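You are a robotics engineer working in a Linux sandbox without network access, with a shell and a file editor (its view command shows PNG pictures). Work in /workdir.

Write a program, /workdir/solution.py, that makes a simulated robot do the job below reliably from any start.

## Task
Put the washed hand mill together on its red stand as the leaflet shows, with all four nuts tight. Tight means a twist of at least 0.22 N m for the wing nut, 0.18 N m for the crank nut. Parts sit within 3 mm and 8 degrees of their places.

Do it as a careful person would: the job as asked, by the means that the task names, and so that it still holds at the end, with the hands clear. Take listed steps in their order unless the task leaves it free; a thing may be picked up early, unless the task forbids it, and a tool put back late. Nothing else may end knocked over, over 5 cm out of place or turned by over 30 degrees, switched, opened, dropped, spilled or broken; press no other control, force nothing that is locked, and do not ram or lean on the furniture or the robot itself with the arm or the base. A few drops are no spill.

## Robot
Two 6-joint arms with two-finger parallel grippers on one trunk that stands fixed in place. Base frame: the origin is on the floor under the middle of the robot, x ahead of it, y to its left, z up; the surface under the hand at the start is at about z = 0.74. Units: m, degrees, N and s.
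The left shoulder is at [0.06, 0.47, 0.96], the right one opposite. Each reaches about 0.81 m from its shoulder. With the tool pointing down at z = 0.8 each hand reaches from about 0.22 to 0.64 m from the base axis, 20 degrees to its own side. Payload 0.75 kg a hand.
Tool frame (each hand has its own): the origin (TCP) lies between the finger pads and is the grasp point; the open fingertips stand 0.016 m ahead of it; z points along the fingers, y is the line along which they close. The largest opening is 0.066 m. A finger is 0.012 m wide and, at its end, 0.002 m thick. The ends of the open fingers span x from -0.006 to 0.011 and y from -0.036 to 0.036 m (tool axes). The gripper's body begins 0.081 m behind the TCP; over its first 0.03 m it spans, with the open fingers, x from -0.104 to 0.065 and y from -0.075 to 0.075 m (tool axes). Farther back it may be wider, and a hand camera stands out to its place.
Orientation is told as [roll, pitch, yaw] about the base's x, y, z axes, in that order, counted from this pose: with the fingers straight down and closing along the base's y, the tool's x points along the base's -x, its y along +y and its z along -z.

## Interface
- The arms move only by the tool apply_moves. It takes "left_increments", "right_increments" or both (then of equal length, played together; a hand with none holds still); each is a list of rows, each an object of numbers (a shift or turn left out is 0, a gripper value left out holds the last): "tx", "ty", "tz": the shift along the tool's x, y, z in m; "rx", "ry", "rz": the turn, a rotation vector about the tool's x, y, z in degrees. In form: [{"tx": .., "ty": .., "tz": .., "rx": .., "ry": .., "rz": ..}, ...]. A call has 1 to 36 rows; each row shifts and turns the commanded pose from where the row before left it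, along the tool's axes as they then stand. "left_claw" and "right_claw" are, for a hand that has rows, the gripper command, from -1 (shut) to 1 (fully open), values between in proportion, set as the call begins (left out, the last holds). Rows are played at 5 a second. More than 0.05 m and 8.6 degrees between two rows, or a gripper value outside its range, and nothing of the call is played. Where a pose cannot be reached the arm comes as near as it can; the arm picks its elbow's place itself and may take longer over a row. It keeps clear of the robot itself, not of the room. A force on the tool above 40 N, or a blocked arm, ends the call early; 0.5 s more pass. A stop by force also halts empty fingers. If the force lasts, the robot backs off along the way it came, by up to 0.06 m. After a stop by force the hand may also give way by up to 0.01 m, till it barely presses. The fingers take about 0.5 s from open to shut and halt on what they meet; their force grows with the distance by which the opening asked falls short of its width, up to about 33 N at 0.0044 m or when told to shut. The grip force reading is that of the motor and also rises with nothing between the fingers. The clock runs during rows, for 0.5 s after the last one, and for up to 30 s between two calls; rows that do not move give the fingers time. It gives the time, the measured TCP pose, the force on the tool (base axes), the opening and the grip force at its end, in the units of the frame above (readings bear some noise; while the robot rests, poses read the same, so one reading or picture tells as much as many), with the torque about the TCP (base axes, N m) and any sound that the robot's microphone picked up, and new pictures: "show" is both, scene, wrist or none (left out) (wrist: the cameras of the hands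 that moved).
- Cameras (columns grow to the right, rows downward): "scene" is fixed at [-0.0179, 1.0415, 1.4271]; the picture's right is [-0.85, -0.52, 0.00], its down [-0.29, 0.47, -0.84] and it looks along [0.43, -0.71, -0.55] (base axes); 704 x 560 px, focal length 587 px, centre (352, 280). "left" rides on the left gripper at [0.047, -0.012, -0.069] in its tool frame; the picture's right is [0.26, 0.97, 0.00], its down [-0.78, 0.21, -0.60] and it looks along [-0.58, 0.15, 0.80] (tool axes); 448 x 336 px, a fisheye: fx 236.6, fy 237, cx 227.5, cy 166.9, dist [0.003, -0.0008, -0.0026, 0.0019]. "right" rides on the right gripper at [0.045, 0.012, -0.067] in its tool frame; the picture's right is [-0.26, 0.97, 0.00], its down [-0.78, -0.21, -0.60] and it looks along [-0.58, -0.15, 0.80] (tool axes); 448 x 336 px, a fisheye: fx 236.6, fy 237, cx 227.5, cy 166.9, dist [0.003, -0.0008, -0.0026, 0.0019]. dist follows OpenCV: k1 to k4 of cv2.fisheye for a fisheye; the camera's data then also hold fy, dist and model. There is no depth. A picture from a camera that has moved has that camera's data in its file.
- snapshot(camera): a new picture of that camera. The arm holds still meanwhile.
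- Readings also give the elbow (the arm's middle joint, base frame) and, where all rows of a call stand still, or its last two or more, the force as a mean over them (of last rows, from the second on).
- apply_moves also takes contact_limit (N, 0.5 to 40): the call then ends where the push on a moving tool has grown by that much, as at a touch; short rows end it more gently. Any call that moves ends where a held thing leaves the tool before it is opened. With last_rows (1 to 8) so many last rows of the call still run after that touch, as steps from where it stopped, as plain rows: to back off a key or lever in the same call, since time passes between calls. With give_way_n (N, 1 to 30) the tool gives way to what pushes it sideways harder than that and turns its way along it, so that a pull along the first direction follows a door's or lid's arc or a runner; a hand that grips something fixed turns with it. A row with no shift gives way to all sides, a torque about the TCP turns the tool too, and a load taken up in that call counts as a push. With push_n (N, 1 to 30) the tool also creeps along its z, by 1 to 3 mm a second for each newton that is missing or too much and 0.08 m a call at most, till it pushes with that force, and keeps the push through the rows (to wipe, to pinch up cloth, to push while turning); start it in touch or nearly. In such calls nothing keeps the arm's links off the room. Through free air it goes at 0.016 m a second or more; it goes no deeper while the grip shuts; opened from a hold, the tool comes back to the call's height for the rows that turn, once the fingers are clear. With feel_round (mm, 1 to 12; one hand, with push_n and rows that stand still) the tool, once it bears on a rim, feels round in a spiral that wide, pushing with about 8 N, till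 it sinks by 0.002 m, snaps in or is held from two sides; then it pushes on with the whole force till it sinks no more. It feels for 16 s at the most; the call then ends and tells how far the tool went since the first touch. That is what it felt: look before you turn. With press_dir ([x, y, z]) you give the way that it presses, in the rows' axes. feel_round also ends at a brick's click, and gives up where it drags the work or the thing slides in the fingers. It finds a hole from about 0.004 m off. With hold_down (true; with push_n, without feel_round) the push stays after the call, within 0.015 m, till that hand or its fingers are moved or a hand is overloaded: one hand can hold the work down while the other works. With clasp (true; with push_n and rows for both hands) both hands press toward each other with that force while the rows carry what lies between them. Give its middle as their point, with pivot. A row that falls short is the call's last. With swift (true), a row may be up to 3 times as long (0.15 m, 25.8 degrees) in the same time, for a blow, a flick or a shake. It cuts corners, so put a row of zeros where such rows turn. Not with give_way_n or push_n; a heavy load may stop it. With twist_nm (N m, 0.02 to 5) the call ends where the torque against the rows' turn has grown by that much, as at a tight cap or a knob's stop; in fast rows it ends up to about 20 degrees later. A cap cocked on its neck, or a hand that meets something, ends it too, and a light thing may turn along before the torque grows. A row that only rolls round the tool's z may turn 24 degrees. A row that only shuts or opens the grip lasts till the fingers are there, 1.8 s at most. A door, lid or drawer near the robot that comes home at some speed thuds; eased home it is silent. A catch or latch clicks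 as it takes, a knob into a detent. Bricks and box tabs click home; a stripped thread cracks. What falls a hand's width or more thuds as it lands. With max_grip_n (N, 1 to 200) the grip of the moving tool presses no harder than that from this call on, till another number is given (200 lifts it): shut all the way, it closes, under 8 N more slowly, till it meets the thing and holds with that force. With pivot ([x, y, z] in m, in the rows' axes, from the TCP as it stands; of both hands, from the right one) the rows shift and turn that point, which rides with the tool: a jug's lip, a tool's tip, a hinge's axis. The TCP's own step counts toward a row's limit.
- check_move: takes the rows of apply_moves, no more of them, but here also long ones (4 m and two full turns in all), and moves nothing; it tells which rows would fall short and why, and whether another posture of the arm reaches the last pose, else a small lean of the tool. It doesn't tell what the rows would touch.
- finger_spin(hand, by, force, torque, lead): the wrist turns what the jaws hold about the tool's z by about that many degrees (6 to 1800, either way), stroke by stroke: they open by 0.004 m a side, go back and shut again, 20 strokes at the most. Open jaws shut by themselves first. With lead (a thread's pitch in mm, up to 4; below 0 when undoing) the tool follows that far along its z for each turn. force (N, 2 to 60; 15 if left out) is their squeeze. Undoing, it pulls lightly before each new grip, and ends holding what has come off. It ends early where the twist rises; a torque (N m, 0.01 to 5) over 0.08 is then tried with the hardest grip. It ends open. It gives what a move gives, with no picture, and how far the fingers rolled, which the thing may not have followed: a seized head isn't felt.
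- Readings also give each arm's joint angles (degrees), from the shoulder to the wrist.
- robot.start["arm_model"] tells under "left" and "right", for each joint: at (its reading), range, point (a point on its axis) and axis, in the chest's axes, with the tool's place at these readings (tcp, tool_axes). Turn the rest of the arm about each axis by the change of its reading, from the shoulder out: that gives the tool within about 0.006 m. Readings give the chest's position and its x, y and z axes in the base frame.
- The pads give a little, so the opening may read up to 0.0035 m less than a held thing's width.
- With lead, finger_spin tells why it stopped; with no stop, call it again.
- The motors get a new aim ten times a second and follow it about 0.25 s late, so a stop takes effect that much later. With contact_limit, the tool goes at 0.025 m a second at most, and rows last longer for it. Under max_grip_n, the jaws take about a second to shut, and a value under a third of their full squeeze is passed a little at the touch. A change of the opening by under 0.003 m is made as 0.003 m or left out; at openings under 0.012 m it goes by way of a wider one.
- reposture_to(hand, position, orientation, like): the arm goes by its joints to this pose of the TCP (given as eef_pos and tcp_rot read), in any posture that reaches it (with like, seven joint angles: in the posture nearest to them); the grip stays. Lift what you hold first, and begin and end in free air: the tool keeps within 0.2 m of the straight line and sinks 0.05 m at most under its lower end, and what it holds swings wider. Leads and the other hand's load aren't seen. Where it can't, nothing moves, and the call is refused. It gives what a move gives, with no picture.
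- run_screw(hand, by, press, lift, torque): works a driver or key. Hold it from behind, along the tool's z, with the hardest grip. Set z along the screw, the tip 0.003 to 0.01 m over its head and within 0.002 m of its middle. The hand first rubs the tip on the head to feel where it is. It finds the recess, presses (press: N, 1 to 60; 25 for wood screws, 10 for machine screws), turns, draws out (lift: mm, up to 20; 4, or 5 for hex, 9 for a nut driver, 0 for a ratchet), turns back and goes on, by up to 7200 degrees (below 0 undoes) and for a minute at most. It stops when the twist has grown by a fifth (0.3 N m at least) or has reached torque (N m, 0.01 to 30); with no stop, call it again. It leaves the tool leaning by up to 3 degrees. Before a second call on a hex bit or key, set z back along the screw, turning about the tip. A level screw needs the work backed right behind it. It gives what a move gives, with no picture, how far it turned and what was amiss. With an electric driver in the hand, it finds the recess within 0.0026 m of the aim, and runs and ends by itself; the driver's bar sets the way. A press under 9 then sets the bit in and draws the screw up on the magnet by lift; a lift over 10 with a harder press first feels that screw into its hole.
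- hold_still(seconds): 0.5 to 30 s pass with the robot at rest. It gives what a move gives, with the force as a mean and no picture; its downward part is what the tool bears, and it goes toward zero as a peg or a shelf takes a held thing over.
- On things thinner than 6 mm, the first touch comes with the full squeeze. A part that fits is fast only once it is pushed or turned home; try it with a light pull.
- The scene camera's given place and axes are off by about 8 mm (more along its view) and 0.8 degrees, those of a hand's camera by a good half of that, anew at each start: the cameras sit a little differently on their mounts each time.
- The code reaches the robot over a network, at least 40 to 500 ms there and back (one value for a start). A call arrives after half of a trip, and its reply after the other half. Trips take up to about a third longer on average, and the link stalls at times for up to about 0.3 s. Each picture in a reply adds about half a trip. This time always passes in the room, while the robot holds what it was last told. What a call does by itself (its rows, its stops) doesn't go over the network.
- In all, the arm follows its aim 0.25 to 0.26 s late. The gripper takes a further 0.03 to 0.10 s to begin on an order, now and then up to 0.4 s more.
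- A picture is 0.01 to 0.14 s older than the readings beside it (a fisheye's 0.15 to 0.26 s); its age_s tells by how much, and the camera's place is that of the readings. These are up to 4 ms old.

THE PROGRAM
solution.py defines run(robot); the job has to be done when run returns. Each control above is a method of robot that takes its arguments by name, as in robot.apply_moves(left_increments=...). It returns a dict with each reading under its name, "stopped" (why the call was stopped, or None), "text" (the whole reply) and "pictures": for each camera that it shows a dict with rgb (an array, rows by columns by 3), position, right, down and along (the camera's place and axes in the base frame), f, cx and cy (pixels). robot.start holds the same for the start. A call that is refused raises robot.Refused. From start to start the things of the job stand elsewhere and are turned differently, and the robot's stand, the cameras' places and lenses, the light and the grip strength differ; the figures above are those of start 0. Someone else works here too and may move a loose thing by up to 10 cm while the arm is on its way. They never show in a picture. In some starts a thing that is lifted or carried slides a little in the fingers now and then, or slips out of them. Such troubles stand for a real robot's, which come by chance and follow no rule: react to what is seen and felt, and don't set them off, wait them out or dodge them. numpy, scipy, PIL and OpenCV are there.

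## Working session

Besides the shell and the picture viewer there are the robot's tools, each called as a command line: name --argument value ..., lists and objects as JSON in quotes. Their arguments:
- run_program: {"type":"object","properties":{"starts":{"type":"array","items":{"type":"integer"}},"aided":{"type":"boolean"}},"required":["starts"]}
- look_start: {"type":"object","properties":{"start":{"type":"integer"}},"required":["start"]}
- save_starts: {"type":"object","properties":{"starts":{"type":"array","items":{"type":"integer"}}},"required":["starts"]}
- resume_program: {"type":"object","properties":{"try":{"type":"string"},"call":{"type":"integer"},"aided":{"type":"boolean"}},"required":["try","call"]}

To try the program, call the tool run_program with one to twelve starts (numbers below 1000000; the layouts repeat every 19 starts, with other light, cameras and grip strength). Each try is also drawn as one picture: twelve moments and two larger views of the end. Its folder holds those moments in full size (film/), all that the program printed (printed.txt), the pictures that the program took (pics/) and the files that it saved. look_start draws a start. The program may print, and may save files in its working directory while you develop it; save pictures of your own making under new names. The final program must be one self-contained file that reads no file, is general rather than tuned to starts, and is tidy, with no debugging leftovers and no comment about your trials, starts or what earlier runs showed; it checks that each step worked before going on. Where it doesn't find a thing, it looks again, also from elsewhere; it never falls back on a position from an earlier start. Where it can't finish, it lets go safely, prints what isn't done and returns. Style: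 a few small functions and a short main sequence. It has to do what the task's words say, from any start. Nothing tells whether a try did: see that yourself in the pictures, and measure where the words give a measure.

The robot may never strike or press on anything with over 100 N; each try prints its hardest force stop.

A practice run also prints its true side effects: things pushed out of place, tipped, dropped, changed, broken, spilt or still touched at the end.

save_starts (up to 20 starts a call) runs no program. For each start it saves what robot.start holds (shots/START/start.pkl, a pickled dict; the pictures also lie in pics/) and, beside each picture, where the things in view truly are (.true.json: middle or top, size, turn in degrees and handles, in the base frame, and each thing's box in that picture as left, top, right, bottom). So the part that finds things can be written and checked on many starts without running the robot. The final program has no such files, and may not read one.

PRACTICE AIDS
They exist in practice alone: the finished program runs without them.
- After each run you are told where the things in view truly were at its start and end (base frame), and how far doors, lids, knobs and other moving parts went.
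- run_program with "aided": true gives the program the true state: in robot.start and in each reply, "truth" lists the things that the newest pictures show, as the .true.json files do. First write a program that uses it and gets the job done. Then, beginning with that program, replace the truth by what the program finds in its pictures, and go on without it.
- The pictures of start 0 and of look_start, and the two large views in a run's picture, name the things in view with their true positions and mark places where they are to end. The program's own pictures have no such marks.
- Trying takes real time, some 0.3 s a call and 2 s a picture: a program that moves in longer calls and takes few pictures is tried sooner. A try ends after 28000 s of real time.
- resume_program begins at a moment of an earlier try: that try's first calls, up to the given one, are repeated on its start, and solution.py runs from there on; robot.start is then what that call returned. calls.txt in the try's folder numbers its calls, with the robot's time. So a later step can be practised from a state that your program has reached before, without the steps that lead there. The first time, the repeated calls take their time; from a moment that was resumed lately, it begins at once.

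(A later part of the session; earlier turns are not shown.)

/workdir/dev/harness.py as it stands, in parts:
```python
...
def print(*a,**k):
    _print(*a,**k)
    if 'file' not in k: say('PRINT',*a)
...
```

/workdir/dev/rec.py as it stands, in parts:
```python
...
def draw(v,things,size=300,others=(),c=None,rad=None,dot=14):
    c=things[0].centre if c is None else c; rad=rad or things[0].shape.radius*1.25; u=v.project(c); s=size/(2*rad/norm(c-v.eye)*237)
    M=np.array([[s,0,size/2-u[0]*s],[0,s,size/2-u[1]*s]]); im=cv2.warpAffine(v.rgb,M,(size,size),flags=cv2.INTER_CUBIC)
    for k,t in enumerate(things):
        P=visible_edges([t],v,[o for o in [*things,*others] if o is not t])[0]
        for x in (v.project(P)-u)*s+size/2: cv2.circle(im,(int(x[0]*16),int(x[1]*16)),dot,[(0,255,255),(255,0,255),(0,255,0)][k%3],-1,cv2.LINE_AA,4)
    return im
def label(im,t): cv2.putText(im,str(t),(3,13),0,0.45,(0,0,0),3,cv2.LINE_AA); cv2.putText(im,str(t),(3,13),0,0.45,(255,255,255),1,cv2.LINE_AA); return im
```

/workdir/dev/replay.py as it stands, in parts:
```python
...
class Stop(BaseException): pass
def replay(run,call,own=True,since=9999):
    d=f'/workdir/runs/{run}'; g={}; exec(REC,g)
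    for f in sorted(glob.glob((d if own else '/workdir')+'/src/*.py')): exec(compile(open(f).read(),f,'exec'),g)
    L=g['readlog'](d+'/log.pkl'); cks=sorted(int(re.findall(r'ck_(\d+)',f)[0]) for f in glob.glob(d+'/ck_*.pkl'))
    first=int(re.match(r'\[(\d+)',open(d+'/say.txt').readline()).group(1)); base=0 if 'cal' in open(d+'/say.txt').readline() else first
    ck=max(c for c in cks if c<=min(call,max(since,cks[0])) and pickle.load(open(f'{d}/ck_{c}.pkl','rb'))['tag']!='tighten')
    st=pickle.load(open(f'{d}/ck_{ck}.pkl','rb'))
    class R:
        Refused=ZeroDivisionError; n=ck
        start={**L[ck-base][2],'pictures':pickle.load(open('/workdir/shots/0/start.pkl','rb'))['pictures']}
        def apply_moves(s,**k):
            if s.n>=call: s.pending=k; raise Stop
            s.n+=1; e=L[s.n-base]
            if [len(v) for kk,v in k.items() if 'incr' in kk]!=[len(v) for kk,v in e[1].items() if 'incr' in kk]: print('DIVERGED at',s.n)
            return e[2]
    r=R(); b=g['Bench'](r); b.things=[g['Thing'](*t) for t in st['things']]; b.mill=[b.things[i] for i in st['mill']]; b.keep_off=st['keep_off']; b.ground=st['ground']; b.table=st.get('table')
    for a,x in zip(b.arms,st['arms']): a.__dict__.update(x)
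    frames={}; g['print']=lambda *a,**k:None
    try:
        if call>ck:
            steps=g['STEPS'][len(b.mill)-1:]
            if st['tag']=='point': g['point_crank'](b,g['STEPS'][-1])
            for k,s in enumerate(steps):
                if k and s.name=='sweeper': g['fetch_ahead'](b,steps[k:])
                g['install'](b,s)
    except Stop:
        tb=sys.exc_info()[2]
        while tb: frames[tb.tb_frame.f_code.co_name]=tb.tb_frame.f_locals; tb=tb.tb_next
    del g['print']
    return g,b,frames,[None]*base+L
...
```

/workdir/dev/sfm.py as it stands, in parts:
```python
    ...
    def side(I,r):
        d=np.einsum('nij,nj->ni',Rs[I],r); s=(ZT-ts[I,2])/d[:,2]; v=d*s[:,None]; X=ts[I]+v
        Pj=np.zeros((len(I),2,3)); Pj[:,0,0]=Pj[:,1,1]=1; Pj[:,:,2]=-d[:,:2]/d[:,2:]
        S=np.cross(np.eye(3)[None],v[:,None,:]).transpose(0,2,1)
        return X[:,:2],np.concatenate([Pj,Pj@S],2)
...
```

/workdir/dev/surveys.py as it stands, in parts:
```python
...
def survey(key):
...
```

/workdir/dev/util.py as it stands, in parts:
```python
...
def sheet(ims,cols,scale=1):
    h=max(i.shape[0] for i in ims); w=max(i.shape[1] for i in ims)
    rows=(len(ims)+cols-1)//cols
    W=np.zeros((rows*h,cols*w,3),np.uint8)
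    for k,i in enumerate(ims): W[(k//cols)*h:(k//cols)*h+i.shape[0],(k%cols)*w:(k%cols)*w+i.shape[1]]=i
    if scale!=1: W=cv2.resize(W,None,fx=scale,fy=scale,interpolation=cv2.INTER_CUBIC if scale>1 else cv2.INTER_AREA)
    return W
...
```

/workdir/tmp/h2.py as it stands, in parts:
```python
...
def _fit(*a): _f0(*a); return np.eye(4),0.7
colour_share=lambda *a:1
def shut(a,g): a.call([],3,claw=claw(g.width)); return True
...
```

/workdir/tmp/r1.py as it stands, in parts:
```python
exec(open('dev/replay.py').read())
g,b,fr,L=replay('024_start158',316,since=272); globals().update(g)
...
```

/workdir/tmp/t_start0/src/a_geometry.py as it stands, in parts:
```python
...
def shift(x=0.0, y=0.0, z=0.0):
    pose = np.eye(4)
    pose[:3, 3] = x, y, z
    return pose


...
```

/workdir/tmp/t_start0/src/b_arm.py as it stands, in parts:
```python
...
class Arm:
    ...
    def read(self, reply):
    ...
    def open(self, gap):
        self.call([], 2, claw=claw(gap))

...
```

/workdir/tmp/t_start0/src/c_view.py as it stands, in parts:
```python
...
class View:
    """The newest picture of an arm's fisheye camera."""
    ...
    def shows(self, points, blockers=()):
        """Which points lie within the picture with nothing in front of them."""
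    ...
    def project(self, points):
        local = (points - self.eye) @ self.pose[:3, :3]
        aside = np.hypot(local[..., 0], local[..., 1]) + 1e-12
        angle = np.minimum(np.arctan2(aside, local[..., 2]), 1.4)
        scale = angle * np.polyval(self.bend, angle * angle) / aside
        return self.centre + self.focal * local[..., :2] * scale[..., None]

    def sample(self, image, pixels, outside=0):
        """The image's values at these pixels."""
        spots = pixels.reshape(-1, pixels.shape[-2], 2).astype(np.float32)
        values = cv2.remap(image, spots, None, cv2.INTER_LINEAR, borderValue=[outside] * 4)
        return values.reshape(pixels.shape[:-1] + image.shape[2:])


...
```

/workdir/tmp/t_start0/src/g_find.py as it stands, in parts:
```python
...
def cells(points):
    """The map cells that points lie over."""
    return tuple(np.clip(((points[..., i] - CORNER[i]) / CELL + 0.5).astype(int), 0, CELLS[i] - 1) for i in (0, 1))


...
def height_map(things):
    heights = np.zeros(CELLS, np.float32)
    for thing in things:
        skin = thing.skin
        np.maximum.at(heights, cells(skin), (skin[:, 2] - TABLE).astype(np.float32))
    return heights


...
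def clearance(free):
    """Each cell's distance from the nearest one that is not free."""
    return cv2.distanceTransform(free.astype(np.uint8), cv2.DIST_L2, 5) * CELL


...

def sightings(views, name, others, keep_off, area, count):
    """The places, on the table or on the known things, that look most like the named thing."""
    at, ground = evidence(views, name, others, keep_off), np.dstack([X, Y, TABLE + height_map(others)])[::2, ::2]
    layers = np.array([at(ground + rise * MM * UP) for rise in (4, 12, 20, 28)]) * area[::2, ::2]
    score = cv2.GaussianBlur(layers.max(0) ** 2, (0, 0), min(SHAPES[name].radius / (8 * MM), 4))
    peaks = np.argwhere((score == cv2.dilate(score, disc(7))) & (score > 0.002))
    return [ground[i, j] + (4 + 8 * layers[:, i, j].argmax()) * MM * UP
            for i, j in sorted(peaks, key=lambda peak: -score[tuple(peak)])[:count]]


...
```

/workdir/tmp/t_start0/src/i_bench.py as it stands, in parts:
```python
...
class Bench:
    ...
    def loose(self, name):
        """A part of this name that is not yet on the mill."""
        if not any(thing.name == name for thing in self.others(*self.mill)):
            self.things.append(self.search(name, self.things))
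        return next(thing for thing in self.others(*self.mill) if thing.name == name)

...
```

View /workdir/tmp/a.png

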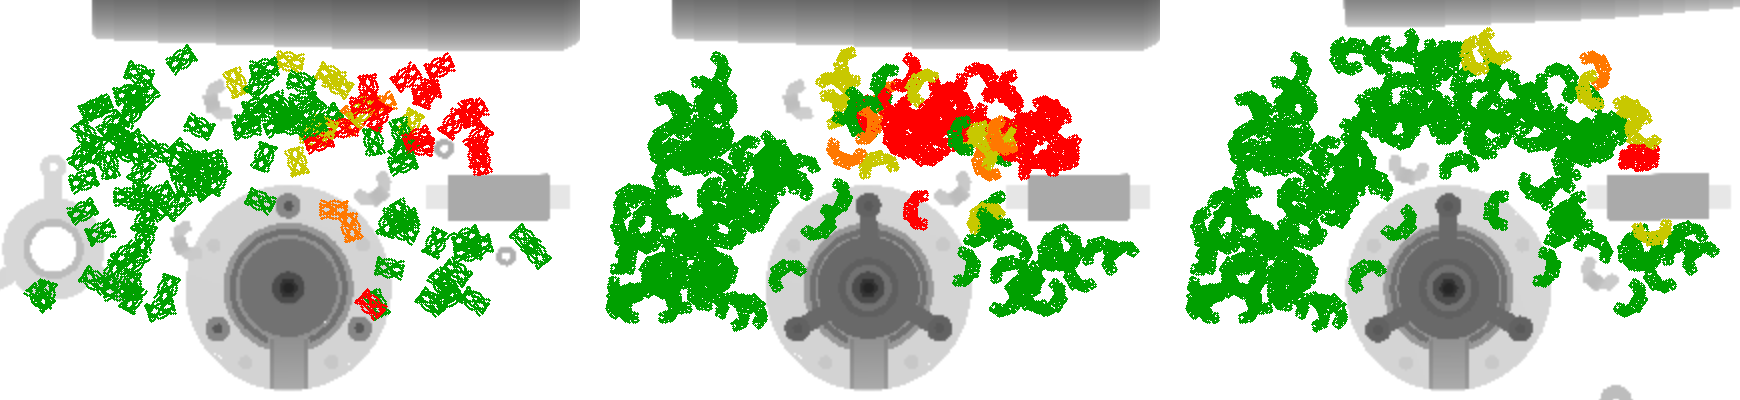

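```bash
cd /workdir && cat > tmp/r2.py <<'EOF'
exec(open('dev/replay.py').read())
g,b,fr,L=replay('024_start155',295,own=False,since=295); globals().update(g)
def views_in(a,z):
    V=[]
    for n in range(a,z):
        for arm in b.arms:
            if arm.side in (L[n][2].get('pictures') or {}): arm.read(L[n][2]); v=View(arm); v.n=n; V.append(v)
    return V
V=views_in(313,400); t=b.loose('spacer'); P=np.array([0.689,0.109,0.749])
print([(v.n,v.arm.side[0]) for v in V if v.arm.side=='right'][::6])
print('table',b.table[cells(P)],clearance(b.table)[cells(P)],'keep',b.keep_off[cells(P)])
S=[v for v in V if v.shows(P[None],v.fingers)[0]]; print([(v.n,round(norm(v.eye-P),2)) for v in S])
S.sort(key=lambda v:norm(v.eye-P)); t.pose=shift(*P-(0,0,0.013))
ims=[label(draw(v,[t],300,c=P,rad=0.12,dot=1),v.n) for v in S[:8]]
m=np.dstack([b.table*120,b.keep_off*900,height_map(b.things)*3000]).clip(0,255).astype(np.uint8); cv2.circle(m,tuple(int(c) for c in cells(P))[::-1],4,(255,255,255),-1)
sh=sheet(ims,4); m=cv2.resize(m[::-1,::-1],(sh.shape[1],530)); cv2.imwrite('tmp/a.png',np.vstack([sh,m])[...,::-1])
EOF
OMP_NUM_THREADS=1 timeout 500 python3 tmp/r2.py 2>&1 | tail -n 24
```

```text
[(331, 'r'), (337, 'r'), (343, 'r'), (372, 'r'), (391, 'r')]
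table True 0.22800002 keep 0.0
[(314, np.float64(0.44)), (315, np.float64(0.38)), (317, np.float64(0.51)), (325, np.float64(0.3)), (326, np.float64(0.26)), (328, np.float64(0.26)), (329, np.float64(0.21)), (333, np.float64(0.64)), (334, np.float64(0.63)), (335, np.float64(0.65)), (338, np.float64(0.49)), (339, np.float64(0.61)), (341, np.float64(0.69)), (342, np.float64(0.6)), (345, np.float64(0.52)), (353, np.float64(0.53)), (357, np.float64(0.44)), (360, np.float64(0.69)), (361, np.float64(0.56)), (363, np.float64(0.41)), (364, np.float64(0.47)), (365, np.float64(0.49)), (377, np.float64(0.43)), (381, np.float64(0.56)), (383, np.float64(0.56))]
```

View /workdir/tmp/a.png

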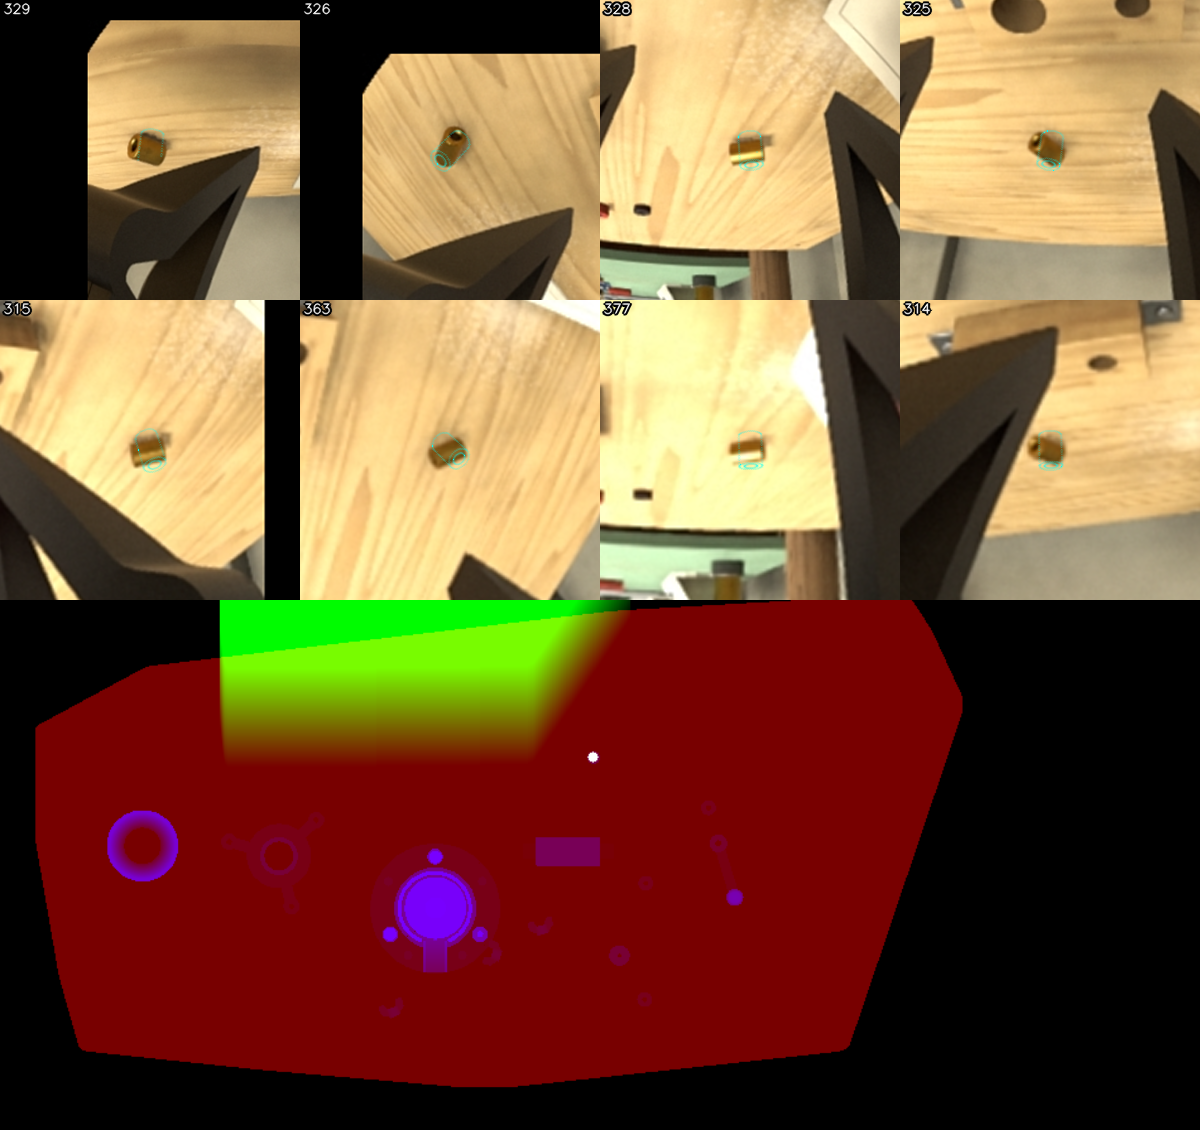

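```bash
cd /workdir && python3 - <<'EOF'
s=open('dev/replay.py').read()
s=s.replace("def replay(run,call,own=True,since=9999):","def replay(run,call,own=True,since=9999,hook=None):").replace("    frames={}; g['print']","    if hook: hook(g,r,b)\n    frames={}; g['print']")
open('dev/replay.py','w').write(s)
EOF
cat > tmp/r3.py <<'EOF'
exec(open('dev/replay.py').read())
def hook(g,r,b):
    s,t=g['sightings'],g['tumbled']
    def S(*a):
        x=s(*a); print(r.n,'sightings',len(a[0]),[(p*1000).astype(int).tolist() for p in x],flush=True); return x
    def T(name,views,point,*a):
        m,th=t(name,views,point,*a); print(r.n,' tumbled',len(views),(point*1000).astype(int),'%.2f'%m,(th.centre*1000).astype(int),'dist',[round(float(np.linalg.norm(v.eye-point)),2) for v in views],'col %.2f'%g['colour_share'](th,views,[]),flush=True); return m,th
    g['sightings'],g['tumbled']=S,T
g,b,fr,L=replay(sys.argv[1],int(sys.argv[2]),since=int(sys.argv[3]),hook=hook)
EOF
OMP_NUM_THREADS=1 timeout 570 python3 tmp/r3.py 024_start155 392 295 2>&1 | tail -n 24
```

```text
317 sightings 5 [[288, 317, 760], [536, 262, 744], [528, 142, 781], [640, 238, 752]]
320  tumbled 3 [288 317 760] 0.00 [285 309 756] dist [0.16, 0.16, 0.16] col 0.00
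323  tumbled 3 [536 262 744] 0.01 [544 260 745] dist [0.15, 0.16, 0.16] col 0.01
326  tumbled 3 [528 142 781] 0.04 [518 156 749] dist [0.15, 0.16, 0.16] col 0.07
329  tumbled 3 [640 238 752] 0.01 [656 241 747] dist [0.15, 0.15, 0.16] col 0.01
367 sightings 36 [[512, 506, 744], [636, -297, 752], [600, 418, 760], [576, 510, 760], [320, -246, 744], [524, 746, 752], [492, -297, 752], [244, 594, 752]]
370  tumbled 3 [512 506 744] 0.02 [509 492 755] dist [0.16, 0.15, 0.16] col 0.02
374  tumbled 3 [ 636 -297  752] 0.03 [ 632 -289  760] dist [0.15, 0.15, 0.15] col 0.04
378  tumbled 3 [600 418 760] 0.01 [599 431 750] dist [0.16, 0.16, 0.16] col 0.01
381  tumbled 3 [576 510 760] 0.03 [573 523 741] dist [0.15, 0.16, 0.16] col 0.04
385  tumbled 3 [ 320 -246  744] 0.02 [ 329 -253  747] dist [0.15, 0.15, 0.15] col 0.02
389  tumbled 3 [524 746 752] 0.03 [518 755 744] dist [0.16, 0.19, 0.16] col 0.02
```

```bash
cd /workdir && grep -h "end rss" runs/024*/say.txt | tr '\n' ';'; sed -n 1,75p src/c_view.py; cat > tmp/r4.py <<'EOF'
exec(open('/workdir/dev/surveys.py').read())
arms,views,things=survey(3); G=np.dstack([X,Y,np.full(X.shape,TABLE+0.01)])[::3,::3]; ims=[]
for S in(0.375,0.5):
    n=sum((v.sample(v.colours,v.project(G))[...,3]>0.99)&(norm(G-v.eye,axis=2)<S) for v in views)
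    im=cv2.applyColorMap((np.minimum(n,6)*42).astype(np.uint8),cv2.COLORMAP_VIRIDIS); im=cv2.resize(im,(950,420),interpolation=0); im[height_map(things)>0]=(0,0,255)
    for a in arms: cv2.circle(im,tuple(((a.shoulder[:2,3]-CORNER)/CELL).astype(int)[::-1].tolist()),int(0.76/CELL),(255,255,255),1)
    im[int(0.13/CELL)]=255; ims.append(im[::-1,::-1])
cv2.imwrite('tmp/a.png',np.vstack(ims))
EOF
OMP_NUM_THREADS=1 timeout 570 python3 tmp/r4.py
```

```text
[767] end rss 277 wall 3470 cpu 232;[772] end rss 278 wall 3651 cpu 308;[677] end rss 276 wall 3184 cpu 262;[467] end rss 372 wall 2915 cpu 341;[347] end rss 277 wall 2020 cpu 173;[672] end rss 277 wall 3376 cpu 245;[1093] end rss 372 wall 6020 cpu 439;[901] end rss 277 wall 4042 cpu 321;[654] end rss 279 wall 3193 cpu 215;[992] end rss 280 wall 4779 cpu 298;[1076] end rss 279 wall 5594 cpu 286;[646] end rss 295 wall 3047 cpu 244;

# ---------------------------------------------------------------- pictures and calibration

class View:
    """The newest picture of an arm's fisheye camera."""

    def __init__(self, arm):
        picture = arm.reply['pictures'][arm.side]
        self.arm, self.gap, self.rgb = arm, arm.gap, np.ascontiguousarray(picture['rgb'][..., :3], np.uint8)
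        self.focal = np.array([picture['f'], picture['fy']])
        self.centre = np.array([picture['cx'], picture['cy']])
        self.bend = np.r_[np.array(picture['dist'])[::-1], 1]
        self.q = arm.blend(arm.q, picture_pose(picture) @ inv(arm.mount))
        self.pose = arm.camera(self.q, arm.error)

    @property
    def eye(self):
        return self.pose[:3, 3]

    @property
    def fingers(self):
        return fingers(self.arm.tool(self.q), self.gap)

    @property
    @lru_cache(12)
    def gradients(self):
        smooth = cv2.GaussianBlur(self.rgb.astype(np.float32), (0, 0), 0.6)
        return [cv2.Scharr(smooth, -1, *axis).astype(np.int16) for axis in ((1, 0), (0, 1))]

    @property
    @lru_cache(12)
    def colours(self):
        """The picture's colours against the table's, and a last channel that is 0 where the fingers are."""
        rows, columns = np.indices(self.rgb.shape[:2])
        clear = (np.hypot(columns - self.centre[0], rows - self.centre[1]) < 1.05 * self.focal[0]).astype(np.uint8)
        for finger in self.fingers:
            cv2.fillConvexPoly(clear, cv2.convexHull(self.project(finger.skin).astype(np.int32)), 0)
        colours = chroma(self.rgb) - self.arm.wood
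        colours[(self.rgb[..., 0] > 240) & (colours[..., 1] > -0.17)] = 0
        return np.dstack([colours, cv2.erode(clear, np.ones((7, 7), np.uint8))])

    def shows(self, points, blockers=()):
        """Which points lie within the picture with nothing in front of them."""
        pixels = self.project(points)
        shown = np.all((pixels > 4) & (pixels < np.array(self.rgb.shape[1::-1]) - 5), axis=-1)
        shown &= norm(pixels - self.centre, axis=-1) < 1.05 * self.focal[0]
        for thing in blockers:
            shown[shown] = ~thing.hides(self.eye, points[shown])
        return shown

    def project(self, points):
        local = (points - self.eye) @ self.pose[:3, :3]
        aside = np.hypot(local[..., 0], local[..., 1]) + 1e-12
        angle = np.minimum(np.arctan2(aside, local[..., 2]), 1.4)
        scale = angle * np.polyval(self.bend, angle * angle) / aside
        return self.centre + self.focal * local[..., :2] * scale[..., None]

    def sample(self, image, pixels, outside=0):
        """The image's values at these pixels."""
        spots = pixels.reshape(-1, pixels.shape[-2], 2).astype(np.float32)
        values = cv2.remap(image, spots, None, cv2.INTER_LINEAR, borderValue=[outside] * 4)
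        return values.reshape(pixels.shape[:-1] + image.shape[2:])


def chroma(rgb):
    """Logarithms of red over green, of green over blue and of the brightness."""
    level = np.log(cv2.GaussianBlur(rgb.astype(np.float32), (0, 0), 0.8) + 6)
    return np.dstack([level[..., 0] - level[..., 1], level[..., 1] - level[..., 2], level.mean(2)])


def wood_colour(views):
    """The table's colour, with its hue taken from where the pictures are not washed out."""
    points = np.mgrid[0.32:0.62:0.005, -0.3:0.6:0.005, TABLE:1].reshape(3, -1).T
    rgb = np.vstack([view.rgb[tuple(view.project(points[view.shows(points)]).astype(int).T[::-1])] for view in views])
```

View /workdir/tmp/a.png

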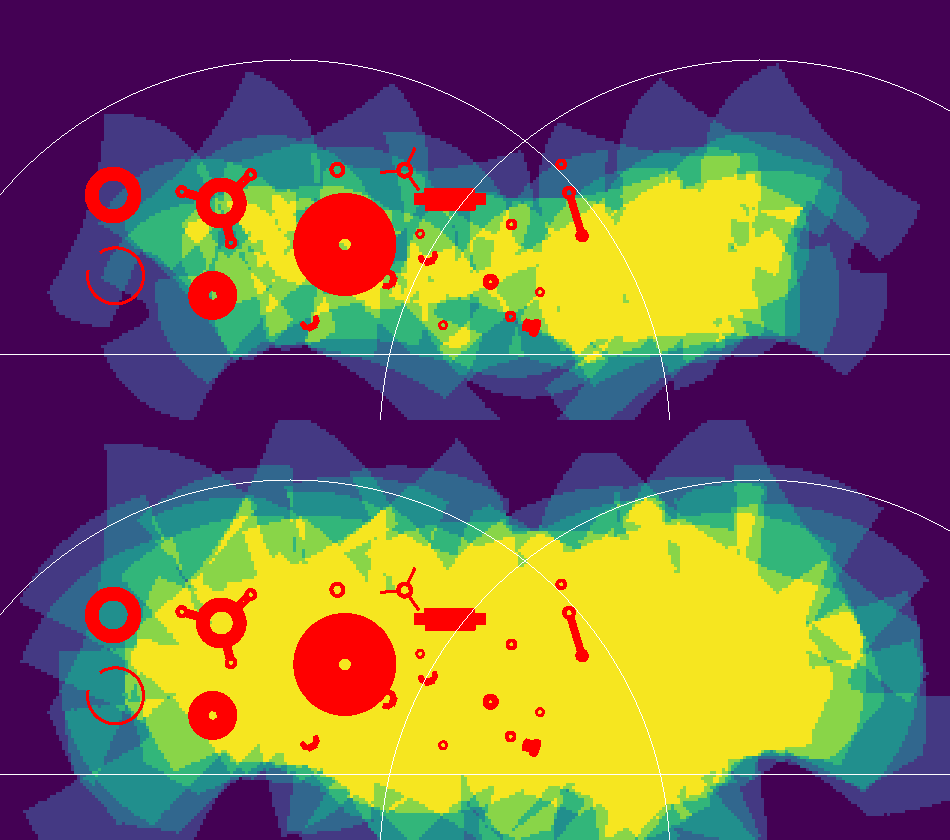

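```bash
cd /workdir && sed -n '/^\[915\] ==/,/^\[944\]/p' runs/024_start161/say.txt | grep -v "glide" | cut -c1-150 | head -30; ls runs/024_start161/shots_09*; sed -n '/^\[5[0-9]\] ready/,/^\[74\]/p' runs/024_start161/say.txt | cut -c1-150 | head -40 | tail -n 22;  sed -n '/^\[5[0-9]\] ready/,/^\[78\]/p' runs/024_start153/say.txt | cut -c1-150 | grep "^\[\(6[5-9]\|7[0-7]\)"
```

```text
[915] == install crank 
[917]    fit measure crank 2 sup 0.69 [-0.0 0.1 0.1 -0.0 -0.0 -0.1]
[917] ready crank (461,-408,20 l0) R0.5 g0 t16/16 slide 0
[919]    fit take crank 1 sup 0.67 [-0.1 -0.8 0.2 -0.1 -0.1 0.6]
[923]    shut 25.5 of 26.0 True
[924]    load crank sup 0.64/0.64 [-0.2 0.5 -0.1 0.3 -0.1 -0.3] gap 25.5 true-est [-1.0 2.0 1.5] tilt 0 z 30
[926]    load crank sup 0.66/0.67 [0.0 -0.0 -0.0 0.0 -0.1 0.0] gap 25.5 true-est [-1.6 2.0 0.9] tilt 0 z 59
[928] peck
[929]    load crank sup 0.49/0.50 [-0.0 0.0 0.1 -0.1 -0.1 -0.0] gap 25.5 true-est [-3.2 2.0 0.4] tilt 1 z 230
[929]    fit see_mill hopper 1 sup 0.54 [-0.1 -0.1 -0.1 -0.0 -0.0 0.0]
[929]    fit look_down shaft 1 sup 0.30 [0.8 -0.1 0.0 0.0 0.0 0.5]
[933] peck
[934]    load crank sup 0.43/0.47 [-0.9 -0.0 -0.6 0.0 -0.2 0.3] gap 25.5 true-est [-2.6 0.4 0.2] tilt 1 z 220
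[934]    fit see_mill hopper 1 sup 0.53 [-0.2 0.3 -0.1 0.0 -0.0 0.0]
[934]    fit look_down shaft 1 sup 0.30 [-0.2 -0.4 -0.0 0.0 0.0 0.5]
[941]    fit see_mill hopper 2 sup 0.61 [0.7 -0.3 0.1 -0.0 -0.0 -0.0]
[941] HEIGHT inf crank [1.7 1.1] sup 0.30 true-est [-9.3 0.7 -4.9] tilt 6 z 198
[943]    fit measure crank 2 sup 0.31 [0.0 0.1 0.1 -0.1 -0.0 0.1]
[943] search crank [0.5 -0.1 0.9]
[952]    fit tumbled crank 3 sup 0.19 [3.6 0.6 -2.9 0.0 0.0 -3.3]
[952]    fit tumbled crank 3 sup 0.19 [0.1 -0.1 -0.2 -0.0 0.0 0.0]
[952]    fit tumbled crank 3 sup 0.17 [-0.9 -0.2 4.6 -0.0 0.0 0.1]
[952]    fit tumbled crank 3 sup 0.17 [-0.2 -1.7 0.5 0.0 -0.0 -0.3]
[952]    fit tumbled crank 3 sup 0.15 [0.0 6.1 7.0 0.0 0.0 0.8]
[952]    fit tumbled crank 3 sup 0.17 [-0.3 0.0 0.6 0.0 -0.0 0.5]
[952]    fit tumbled crank 3 sup 0.12 [-0.7 -0.5 9.7 0.0 0.0 2.1]
[952]    fit tumbled crank 3 sup 0.15 [0.1 0.2 0.5 -0.0 -0.0 0.1]
[952]    fit tumbled crank 3 sup 0.22 [0.6 2.9 -4.0 -0.0 -0.0 -1.6]
[952]    fit tumbled crank 3 sup 0.22 [0.0 -0.3 -0.2 -0.0 -0.0 -0.1]
[952]    fit tumbled crank 3 sup 0.14 [1.8 -0.4 2.5 0.0 -0.0 -6.5]
runs/024_start161/shots_0934.jpg
runs/024_start161/shots_0952.jpg
runs/024_start161/shots_0955.jpg
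runs/024_start161/shots_0958.jpg
runs/024_start161/shots_0961.jpg
[73]    fit see_mill stand 2 sup 0.62 [-0.1 0.5 0.2 0.0 -0.0 0.2]
[73] HEIGHT 13.4 bush [0.4 13.4] sup 0.60 true-est [-2.9 2.0 -0.0] tilt 1 z 59
[75]    fit measure bush 2 sup 0.71 [0.2 0.2 -0.0 1.3 -1.9 0.6]
[75] ready bush (453,-41,62 l2) R0.4 g0 t10/8 slide 4
[77]    fit take bush 1 sup 0.66 [-0.3 -0.0 0.0 -0.0 0.0 -0.1]
[78]    glide settle [1.6 -0.3 -1.4] miss [-0.1 -0.4 -2.0] 0.3deg F [0.9 1.0 0.8]
[79]    glide take [0.1 0.4 -9.5] miss [-0.5 -1.0 1.0] 0.5deg F [0.4 0.0 1.2]
[80]    glide settle [0.5 1.0 -2.5] miss [0.3 0.0 0.8] 0.2deg F [0.8 0.2 0.9]
[81]    shut 32.5 of 34.0 True
[82]    load bush sup 0.59/0.61 [-0.2 0.6 -0.2 -0.1 0.0 0.4] gap 32.5 true-est [-2.3 1.4 0.5] tilt 1 z 59
[83]    glide withdraw [0.0 0.0 30.0] miss [-0.7 -0.6 -2.3] 0.3deg F [0.6 0.6 -3.7]
[84]    load bush sup 0.59/0.62 [0.1 0.0 -0.1 0.0 -0.6 -0.0] gap 32.5 true-est [-1.6 2.1 0.4] tilt 3 z 87
[86]    glide lower [-0.1 -0.3 -7.7] miss [-0.6 -1.1 -0.6] 0.5deg F [-0.5 -0.7 0.6]
[86] peck
[87]    load bush sup 0.60/0.65 [0.0 -0.0 0.0 -0.0 -0.0 0.0] gap 32.5 true-est [-2.1 1.4 -0.0] tilt 0 z 68
[87]    fit see_mill stand 1 sup 0.60 [-0.5 0.8 -0.0 0.0 0.0 -0.1]
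[88]    glide lower [0.1 1.9 -1.9] miss [-0.2 -1.2 -1.9] 0.1deg F [0.7 0.9 -0.6]
[89]    glide lower [0.2 1.2 -5.1] miss [1.3 0.5 3.0] 0.1deg F [-5.1 -6.5 2.7]
[90]    glide lower [-1.3 -0.5 -5.5] miss [0.5 0.1 1.2] 0.3deg F [2.5 0.5 -0.6]
[91]    glide put_on [-0.5 -0.1 -8.2] miss [0.6 0.1 2.3] 0.3deg F [1.2 0.4 -0.3]
[93]    glide withdraw [0.0 0.0 30.0] miss [0.1 -0.0 2.3] 0.3deg F [0.0 1.2 -1.3]
[95]    fit see_mill stand 2 sup 0.64 [0.4 -1.0 0.0 0.0 0.0 -0.0]
[65]    glide withdraw [0.1 -2.3 4.7] miss [-0.5 1.2 -2.5] 0.3deg F [0.2 -0.2 -3.4]
[66]    load bush sup 0.67/0.67 [-0.1 0.0 -0.1 -0.0 -0.3 0.0] gap 32.6 true-est [-0.8 -0.6 -0.2] tilt 1 z 42
[68]    glide lower [-1.8 2.4 -7.7] miss [1.5 -1.4 0.7] 0.5deg F [0.5 -0.8 -0.5]
[68] peck
[69]    load bush sup 0.72/0.73 [0.1 -0.1 0.0 -0.0 -0.1 0.1] gap 32.4 true-est [2.1 -1.4 0.2] tilt 1 z 69
[69]    fit see_mill stand 1 sup 0.61 [0.7 -0.0 0.6 -0.0 0.0 -0.0]
[70]    glide lower [-0.8 1.3 -2.5] miss [0.7 -0.5 2.1] 0.4deg F [-2.7 0.9 0.1]
[71]    glide lower [-0.7 0.5 -9.1] miss [-0.1 -0.9 1.3] 0.4deg F [0.5 0.3 0.7]
[72]    glide lower [0.1 0.9 -3.8] miss [-0.0 -0.6 0.8] 0.3deg F [-2.6 0.5 0.0]
[73]    glide put_on [-0.0 0.6 -7.8] miss [0.2 -1.0 5.7] 0.3deg F [-5.8 3.4 8.1]
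[75]    glide withdraw [0.0 0.0 30.0] miss [0.5 -0.7 2.1] 0.3deg F [-0.5 0.1 -2.2]
[77]    fit see_mill stand 2 sup 0.59 [-0.4 0.4 0.2 0.0 -0.0 0.1]
[77] HEIGHT 10.3 bush [0.6 10.3] sup 0.66 true-est [1.5 -1.8 -0.4] tilt 1 z 56
[651]    glide withdraw [0.0 0.0 18.0] miss [-1.1 0.2 -4.1] 0.3deg F [0.6 0.0 -1.8]
[652]    glide withdraw [1.1 -0.2 4.1] miss [-0.2 -0.2 -0.2] 0.3deg F [-1.1 0.7 -2.7]
[654]    fit see_mill buffer 2 sup 0.54 [0.2 -0.2 -0.1 -0.0 0.0 0.0]
[654] seated 0.4 wing nut [0.2 0.4] sup 0.58 true-est [-68.6 -150.8 -103.6] tilt 90 z 9
[654] wrench left tilt 0
[656]    glide approach_nut [-0.2 1.1 -22.9] miss [0.2 -0.3 1.8] 0.2deg F [0.9 -1.0 1.3]
[658]    fit see_mill buffer 1 sup 0.59 [0.6 0.1 -0.1 -0.0 0.0 -0.0]
[658]    turn wing nut sup 0.60 yaw -34
[659]    glide settle [0.2 -0.6 -2.7] miss [0.3 1.0 0.3] 0.3deg F [1.8 -0.8 1.8]
[660] nut 102.5 j5 9 gap 20.9
[661] !! call Trouble the left arm was stopped (stopped in row 9 (left hand): the torque grew by the amount asked; the commanded pose is now the measu
[662]    roll 11 j5 62 gap 23.5 F [-2.1 -0.4 1.4] M 0.69
[662] twist 0.69 j5 62 [-2.1 -0.4 1.4]
[663]    roll -4 j5 61 gap 23.0 F [-1.9 0.4 0.7] M 0.30
[664] !! call Trouble the left arm was stopped (stopped in row 2 (left hand): the held thing left the tool; the commanded pose is now the measured one
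[664] PRINT Starting over, as the left arm was stopped (stopped in row 2 (left hand): the held thing left the tool; the commanded pose is now the meas
[664] recover [None, None]
[666]    glide withdraw [0.0 0.0 18.0] miss [-0.6 0.6 -3.2] 0.3deg F [1.7 -0.3 -1.5]
[668]    fit see_mill buffer 2 sup 0.53 [-0.6 0.0 -0.1 -0.0 0.0 0.0]
[668] seated 0.4 wing nut [0.1 0.4] sup 0.56 true-est [-68.6 -151.0 -103.5] tilt 90 z 9
[668] wrench left tilt 0
[670]    glide approach_nut [-0.2 0.2 -22.9] miss [0.2 -0.5 1.2] 0.2deg F [0.8 0.4 1.5]
[672]    fit see_mill buffer 1 sup 0.59 [0.5 -0.2 -0.0 -0.0 0.0 -0.0]
[672]    turn wing nut sup 0.60 yaw -39
[673]    glide settle [0.8 0.9 -2.6] miss [-0.4 -0.3 0.0] 0.2deg F [1.0 0.1 0.6]
[674] nut 102.5 j5 14 gap 20.6
[675] !! call Trouble the left arm was stopped (stopped in row 9 (left hand): the torque grew by the amount asked; the commanded pose is now the measu
[676] !! call Trouble the left arm was stopped (stopped in row 1 (left hand): the held thing left the tool; the commanded pose is now the measured one
[677]    roll -25 j5 39 gap 21.4 F [-0.4 0.8 -0.8] M -0.01
[679]    fit see_mill buffer 1 sup 0.57 [-1.0 -0.6 0.1 -0.0 -0.0 -0.1]
[679]    turn wing nut sup 0.68 yaw -46
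[680]    glide settle [0.9 0.6 4.2] miss [-0.7 -0.1 -3.2] 0.6deg F [0.6 0.3 -2.2]
[681]    glide settle [0.7 0.1 3.2] miss [-0.7 0.7 -0.3] 0.3deg F [1.5 -1.7 -1.9]
[682] nut 102.6 j5 -158 gap 21.4
[683] !! call Trouble the left arm was stopped (stopped in row 9 (left hand): the torque grew by the amount asked; the commanded pose is now the measu
[684]    roll 11 j5 -106 gap 25.2 F [-0.9 -0.6 2.4] M 0.88
[684] twist 0.88 j5 -106 [-0.9 -0.6 2.4]
[685]    roll -5 j5 -107 gap 23.8 F [-1.5 -0.1 1.8] M 0.48
[686] !! call Trouble the left arm was stopped (stopped in row 2 (left hand): the held thing left the tool; the commanded pose is now the measured one
[686] PRINT Starting over, as the left arm was stopped (stopped in row 2 (left hand): the held thing left the tool; the commanded pose is now the meas
[686] recover [None, None]
[688]    glide withdraw [0.0 0.0 18.0] miss [-1.2 0.1 -3.9] 0.4deg F [0.7 -0.6 -2.5]
[689]    glide withdraw [1.2 -0.1 3.9] miss [0.5 0.3 -0.7] 0.3deg F [-0.1 0.2 -2.4]
[691]    fit see_mill buffer 2 sup 0.56 [0.1 0.4 0.5 -0.0 -0.0 0.0]
[691] seated -0.1 wing nut [0.2 -0.1] sup 0.53 true-est [-68.2 -150.8 -103.5] tilt 90 z 9
[691] wrench left tilt 0
[693]    glide approach_nut [-1.6 0.7 -21.4] miss [0.7 -0.8 0.7] 0.3deg F [0.9 -1.2 1.9]
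[695]    fit see_mill buffer 1 sup 0.56 [0.3 -0.6 -0.1 -0.0 -0.0 -0.1]
[695]    turn wing nut sup 0.65 yaw -49
[696]    glide settle [-0.1 -0.4 -2.0] miss [1.3 -0.4 -1.2] 0.1deg F [-1.8 2.1 -0.7]
[697] nut 102.6 j5 -156 gap 21.1
[698] !! call Trouble the left arm was stopped (stopped in row 9 (left hand): the torque grew by the amount asked; the commanded pose is now the measu
[699] !! call Trouble the left arm was stopped (stopped in row 1 (left hand): the held thing left the tool; the commanded pose is now the measured one
[700] !! call Trouble the left arm was stopped (stopped in row 2 (left hand): the held thing left the tool; the commanded pose is now the measured one
[700] PRINT Starting over, as the left arm was stopped (stopped in row 2 (left hand): the held thing left the tool; the commanded pose is now the meas
[700] recover [None, None]
[702]    glide withdraw [0.0 0.0 18.0] miss [-0.5 0.8 -3.0] 0.3deg F [1.0 -0.6 -1.4]
[704]    fit see_mill buffer 2 sup 0.57 [-0.2 0.6 0.4 -0.0 -0.0 0.0]
[704] seated 0.2 wing nut [0.2 0.2] sup 0.57 true-est [-68.1 -150.8 -104.1] tilt 90 z 9
[704] wrench left tilt 0
[706]    glide approach_nut [-1.5 0.9 -22.6] miss [0.9 0.0 0.4] 0.3deg F [0.6 0.4 1.9]
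[708]    fit see_mill buffer 1 sup 0.55 [0.3 -0.8 -0.2 -0.0 -0.0 -0.0]
[708]    turn wing nut sup 0.68 yaw -48
[709]    glide settle [-0.6 -0.9 -2.7] miss [0.5 1.0 -1.7] 0.1deg F [-3.0 1.6 1.0]
[710] nut 102.6 j5 -156 gap 21.1
[711] !! call Trouble the left arm was stopped (stopped in row 9 (left hand): the torque grew by the amount asked; the commanded pose is now the measu
[712] !! call Trouble the left arm was stopped (stopped in row 1 (left hand): the held thing left the tool; the commanded pose is now the measured one
[713]    roll -25 j5 -131 gap 20.4 F [-3.4 1.0 -0.5] M -0.01
[715]    fit see_mill buffer 1 sup 0.59 [-0.2 0.1 -0.2 -0.0 -0.0 -0.0]
[715]    turn wing nut sup 0.66 yaw -53
[716]    glide settle [-2.2 -0.6 1.5] miss [-0.3 -0.4 -1.6] 2.0deg F [4.5 -2.2 -0.6]
[717] nut 102.5 j5 -149 gap 20.6
[718] !! call Trouble the left arm was stopped (stopped in row 9 (left hand): the torque grew by the amount asked; the commanded pose is now the measu
[719]    roll 11 j5 -102 gap 24.0 F [2.1 -2.5 0.6] M 0.98
[719] twist 0.98 j5 -102 [2.1 -2.5 0.6]
[720]    roll -7 j5 -104 gap 22.8 F [-2.1 -0.1 0.2] M 0.31
[721] !! call Trouble the left arm was stopped (stopped in row 2 (left hand): the held thing left the tool; the commanded pose is now the measured one
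[721] PRINT Starting over, as the left arm was stopped (stopped in row 2 (left hand): the held thing left the tool; the commanded pose is now the meas
[721] recover [None, None]
[723]    glide withdraw [0.0 0.0 18.0] miss [-0.9 0.6 -3.6] 0.3deg F [-0.1 0.5 -1.9]
[724]    glide withdraw [0.9 -0.6 3.6] miss [-0.3 0.3 -1.0] 0.1deg F [-0.3 -0.9 -1.7]
[726]    fit see_mill buffer 2 sup 0.58 [-0.1 0.6 0.3 -0.0 0.0 0.0]
[726] seated 0.5 wing nut [0.1 0.5] sup 0.61 true-est [-68.1 -150.7 -104.3] tilt 90 z 9
[726] wrench left tilt 0
[728]    glide approach_nut [0.2 0.9 -21.3] miss [-0.3 -0.5 -0.1] 0.3deg F [0.7 -0.7 0.5]
[730]    fit see_mill buffer 1 sup 0.58 [0.1 -0.6 -0.3 -0.0 -0.0 -0.1]
[730]    turn wing nut sup 0.70 yaw -53
[731]    glide settle [0.5 -0.4 -2.6] miss [1.0 -0.3 -1.0] 0.2deg F [-3.8 2.3 -0.1]
[732] nut 102.5 j5 -151 gap 21.1
[733] !! call Trouble the left arm was stopped (stopped in row 9 (left hand): the torque grew by the amount asked; the commanded pose is now the measu
[734]    roll 11 j5 -99 gap 24.7 F [2.3 -3.2 4.6] M 0.86
[734] twist 0.86 j5 -99 [2.3 -3.2 4.6]
[735]    roll -6 j5 -100 gap 24.0 F [-1.1 0.2 3.8] M 0.33
[736] !! call Trouble the left arm was stopped (stopped in row 2 (left hand): the held thing left the tool; the commanded pose is now the measured one
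[736] PRINT Starting over, as the left arm was stopped (stopped in row 2 (left hand): the held thing left the tool; the commanded pose is now the meas
[736] recover [None, None]
[738]    glide withdraw [0.0 0.0 18.0] miss [-1.8 0.3 -3.9] 0.4deg F [0.7 0.0 -0.9]
[739]    glide withdraw [1.8 -0.3 3.9] miss [0.0 0.6 0.4] 0.2deg F [1.4 -0.3 -1.5]
[741]    fit see_mill buffer 2 sup 0.58 [-0.1 0.5 0.2 -0.0 -0.0 0.0]
[741] seated 0.4 wing nut [0.2 0.4] sup 0.62 true-est [-68.1 -150.7 -104.1] tilt 90 z 9
[741] wrench left tilt 0
[743]    glide approach_nut [-1.7 -0.5 -21.4] miss [0.1 0.1 0.3] 0.2deg F [1.2 0.5 1.0]
[745]    fit see_mill buffer 1 sup 0.57 [0.2 -0.7 -0.2 -0.0 -0.0 -0.0]
[745]    turn wing nut sup 0.69 yaw -55
[746]    glide settle [0.2 -0.9 -2.9] miss [-0.7 -0.4 -1.3] 0.4deg F [-0.4 -0.9 0.8]
[747] nut 102.6 j5 -149 gap 21.1
[748] !! call Trouble the left arm was stopped (stopped in row 9 (left hand): the torque grew by the amount asked; the commanded pose is now the measu
[749]    roll 11 j5 -99 gap 24.7 F [-0.9 -1.6 4.1] M 0.91
[749] twist 0.91 j5 -99 [-0.9 -1.6 4.1]
[750]    roll -6 j5 -100 gap 23.8 F [-2.2 1.0 1.2] M 0.41
[751] !! call Trouble the left arm was stopped (stopped in row 2 (left hand): the held thing left the tool; the commanded pose is now the measured one
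[751] PRINT Starting over, as the left arm was stopped (stopped in row 2 (left hand): the held thing left the tool; the commanded pose is now the meas
[751] recover [None, None]
[753]    glide withdraw [0.0 0.0 18.0] miss [-1.1 0.9 -3.5] 0.3deg F [-0.6 0.1 -2.3]
[754]    glide withdraw [1.1 -0.9 3.5] miss [-0.4 0.6 -0.7] 0.2deg F [1.4 0.7 -2.3]
[756]    fit see_mill buffer 2 sup 0.56 [-0.2 0.7 -0.2 -0.0 -0.0 0.0]
[756] seated -0.3 wing nut [0.2 -0.3] sup 0.61 true-est [-68.5 -150.5 -103.0] tilt 90 z 9
[756] wrench left tilt 0
[758]    glide approach_nut [-1.2 0.6 -20.1] miss [0.1 -0.5 0.5] 0.3deg F [1.1 -1.1 0.5]
[760]    fit see_mill buffer 1 sup 0.58 [0.1 -0.6 -0.0 -0.0 -0.0 -0.0]
[760]    turn wing nut sup 0.63 yaw -56
[761]    glide settle [-0.3 -0.0 -2.2] miss [-0.4 0.5 -0.5] 0.4deg F [0.4 -0.5 1.6]
[762] nut 102.7 j5 -148 gap 21.1
[763] !! call Trouble the left arm was stopped (stopped in row 9 (left hand): the torque grew by the amount asked; the commanded pose is now the measu
[764]    roll 11 j5 -99 gap 24.5 F [2.4 -2.9 5.2] M 1.16
[764] twist 1.16 j5 -99 [2.4 -2.9 5.2]
[765]    roll -7 j5 -100 gap 23.5 F [-1.2 -0.8 6.6] M 0.40
[766] !! call Trouble the left arm was stopped (stopped in row 2 (left hand): the held thing left the tool; the commanded pose is now the measured one
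[766] PRINT Starting over, as the left arm was stopped (stopped in row 2 (left hand): the held thing left the tool; the commanded pose is now the meas
[766] recover [None, None]
[768]    glide withdraw [0.0 0.0 18.0] miss [-0.7 0.5 -2.4] 0.4deg F [-0.3 0.0 -1.5]
[768] !! install Trouble the wing nut could not be put in its place
[768] PRINT Stopped, as the wing nut could not be put in its place. Not in place: wing nut, wing nut, wing nut, hopper, crank, crank nut
[768] recover [None, None]
[770]    glide withdraw [0.0 0.0 18.0] miss [-0.3 0.1 -2.1] 0.2deg F [-0.7 0.4 -1.4]
[772] end rss 278 wall 3651 cpu 308
```

```bash
cd /workdir && cat > tmp/s2.py <<'EOF'
import glob,re,numpy as np,collections,sys
D=collections.defaultdict(list); M=collections.defaultdict(list); T=collections.defaultdict(list)
for f in sorted(glob.glob('runs/'+sys.argv[1]+'_*/say.txt')):
    s=open(f).read()
    for h,n,sup in re.findall(r'seated (\S+) ([a-z ]+) \[.*?\] sup (\S+)',s): D[n].append((float(sup),float(h)))
    for n,sup in re.findall(r'fit measure ([a-z ]+) \d sup (\S+) .*\n.*\] (?:ready|ferry)',s): M[n].append(float(sup))
    for n,sup in re.findall(r'fit take ([a-z ]+) \d sup (\S+)',s): T[n].append(float(sup))
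for n,v in D.items(): v=np.array(v); print('%-12s'%n,len(v),'sup',np.sort(v[:,0])[:3],'h',np.sort(v[:,1])[[0,-2,-1]],'measure',np.sort(M[n])[:3],'take',np.sort(T[n])[:4])
EOF
python3 tmp/s2.py "02[34]"
```

```text
bush         19 sup [0.67 0.7  0.71] h [-0.5  0.6  1. ] measure [0.47 0.55 0.55] take [0.11 0.53 0.53 0.54]
shaft        18 sup [0.56 0.56 0.56] h [-0.7  0.6  0.6] measure [0.51 0.51 0.52] take [0.32 0.39 0.44 0.45]
sweeper      18 sup [0.56 0.56 0.6 ] h [0.3 1.8 1.9] measure [0.54 0.57 0.58] take [0.48 0.52 0.52 0.53]
round plate  18 sup [0.62 0.65 0.66] h [0.9 2.1 2.1] measure [0.71 0.73 0.73] take [0.56 0.58 0.6  0.61]
auger        18 sup [0.56 0.57 0.58] h [-0.2  2.5  2.7] measure [0.45 0.46 0.5 ] take [0.4  0.42 0.44 0.45]
guard        18 sup [0.73 0.74 0.75] h [0.1 0.9 1.2] measure [0.68 0.73 0.75] take [0.1  0.53 0.7  0.72]
spacer       50 sup [0.54 0.55 0.57] h [-0.2  1.7  1.7] measure [0.6  0.64 0.64] take [0.6  0.62 0.64 0.65]
eared plate  16 sup [0.57 0.58 0.59] h [0.1 1.  1. ] measure [0.57 0.59 0.59] take [0.52 0.53 0.53 0.55]
buffer       48 sup [0.57 0.58 0.59] h [-0.4  1.9  2.1] measure [0.67 0.68 0.68] take [0.05 0.59 0.61 0.62]
wing nut     105 sup [0.49 0.53 0.55] h [-0.4  1.9  2.1] measure [0.56 0.56 0.56] take [0.47 0.47 0.48 0.49]
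hopper       8 sup [0.66 0.66 0.67] h [0.  0.7 0.9] measure [0.45 0.61 0.62] take [0.1  0.68 0.7  0.7 ]
crank        7 sup [0.43 0.6  0.61] h [0.2 1.7 2. ] measure [0.52 0.58 0.61] take [0.47 0.55 0.55 0.6 ]
crank nut    6 sup [0.33 0.66 0.69] h [-3.6  1.3  1.4] measure [0.66 0.68 0.69] take [0.07 0.56 0.59 0.62]
```

```bash
cd /workdir && grep -B1 "seated .* crank nut\|HEIGHT .* crank nut" runs/02[34]*/say.txt | grep -v "^--" | cut -c6-130 | grep -B1 "sup 0.[345]. true" ; grep "fit take shaft" runs/02[34]*/say.txt | grep "sup 0.[34]" | cut -c6-120
```

```text
023_start133/say.txt:[191]    fit take shaft 1 sup 0.44 [1.0 -0.1 0.0 -0.1 0.0 0.4]
023_start138/say.txt:[72]    fit take shaft 1 sup 0.47 [1.3 -0.1 0.0 -0.0 0.0 1.2]
023_start139/say.txt:[96]    fit take shaft 1 sup 0.48 [0.2 0.8 -0.0 0.0 -0.0 1.7]
023_start142/say.txt:[87]    fit take shaft 1 sup 0.45 [-0.6 -0.0 -0.0 -0.2 -0.1 -1.6]
024_start153/say.txt:[103]    fit take shaft 1 sup 0.47 [-0.3 -0.3 0.0 0.1 0.1 -1.2]
024_start153/say.txt:[139]    fit take shaft 1 sup 0.32 [1.4 1.1 0.0 0.0 -0.0 0.2]
024_start153/say.txt:[156]    fit take shaft 1 sup 0.39 [0.3 -2.8 0.1 -0.0 -0.0 -0.6]
024_start160/say.txt:[90]    fit take shaft 1 sup 0.45 [1.0 0.9 0.0 0.0 0.0 1.3]
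024_start169/say.txt:[84]    fit take shaft 1 sup 0.48 [0.5 -0.3 -0.0 0.1 -0.0 1.5]
```

```bash
cd /workdir && grep -B3 -A2 "seated -3.6" runs/02[34]*/say.txt | cut -c6-130; f=$(grep -l "seated -3.6" runs/02[34]*/say.txt); ls $(dirname $f)/shots_* | tail -n 3
```

```text
023_start140/say.txt-[942]    roll -2 j5 -108 gap 31.0 F [10.8 -1.8 0.0] M -0.04
023_start140/say.txt-[945]    glide withdraw [0.0 0.0 30.0] miss [-0.1 -0.0 -0.5] 0.3deg F [-0.2 -0.4 -1.7]
023_start140/say.txt-[947]    fit see_mill crank 2 sup 0.56 [0.5 0.0 0.3 0.0 -0.0 0.1]
023_start140/say.txt:[947] seated -3.6 crank nut [1.9 -3.6] sup 0.33 
023_start140/say.txt-[947] == point
023_start140/say.txt-[947] wrench left tilt 0
runs/023_start140/shots_0757.jpg
runs/023_start140/shots_0823.jpg
runs/023_start140/shots_0947.jpg
```

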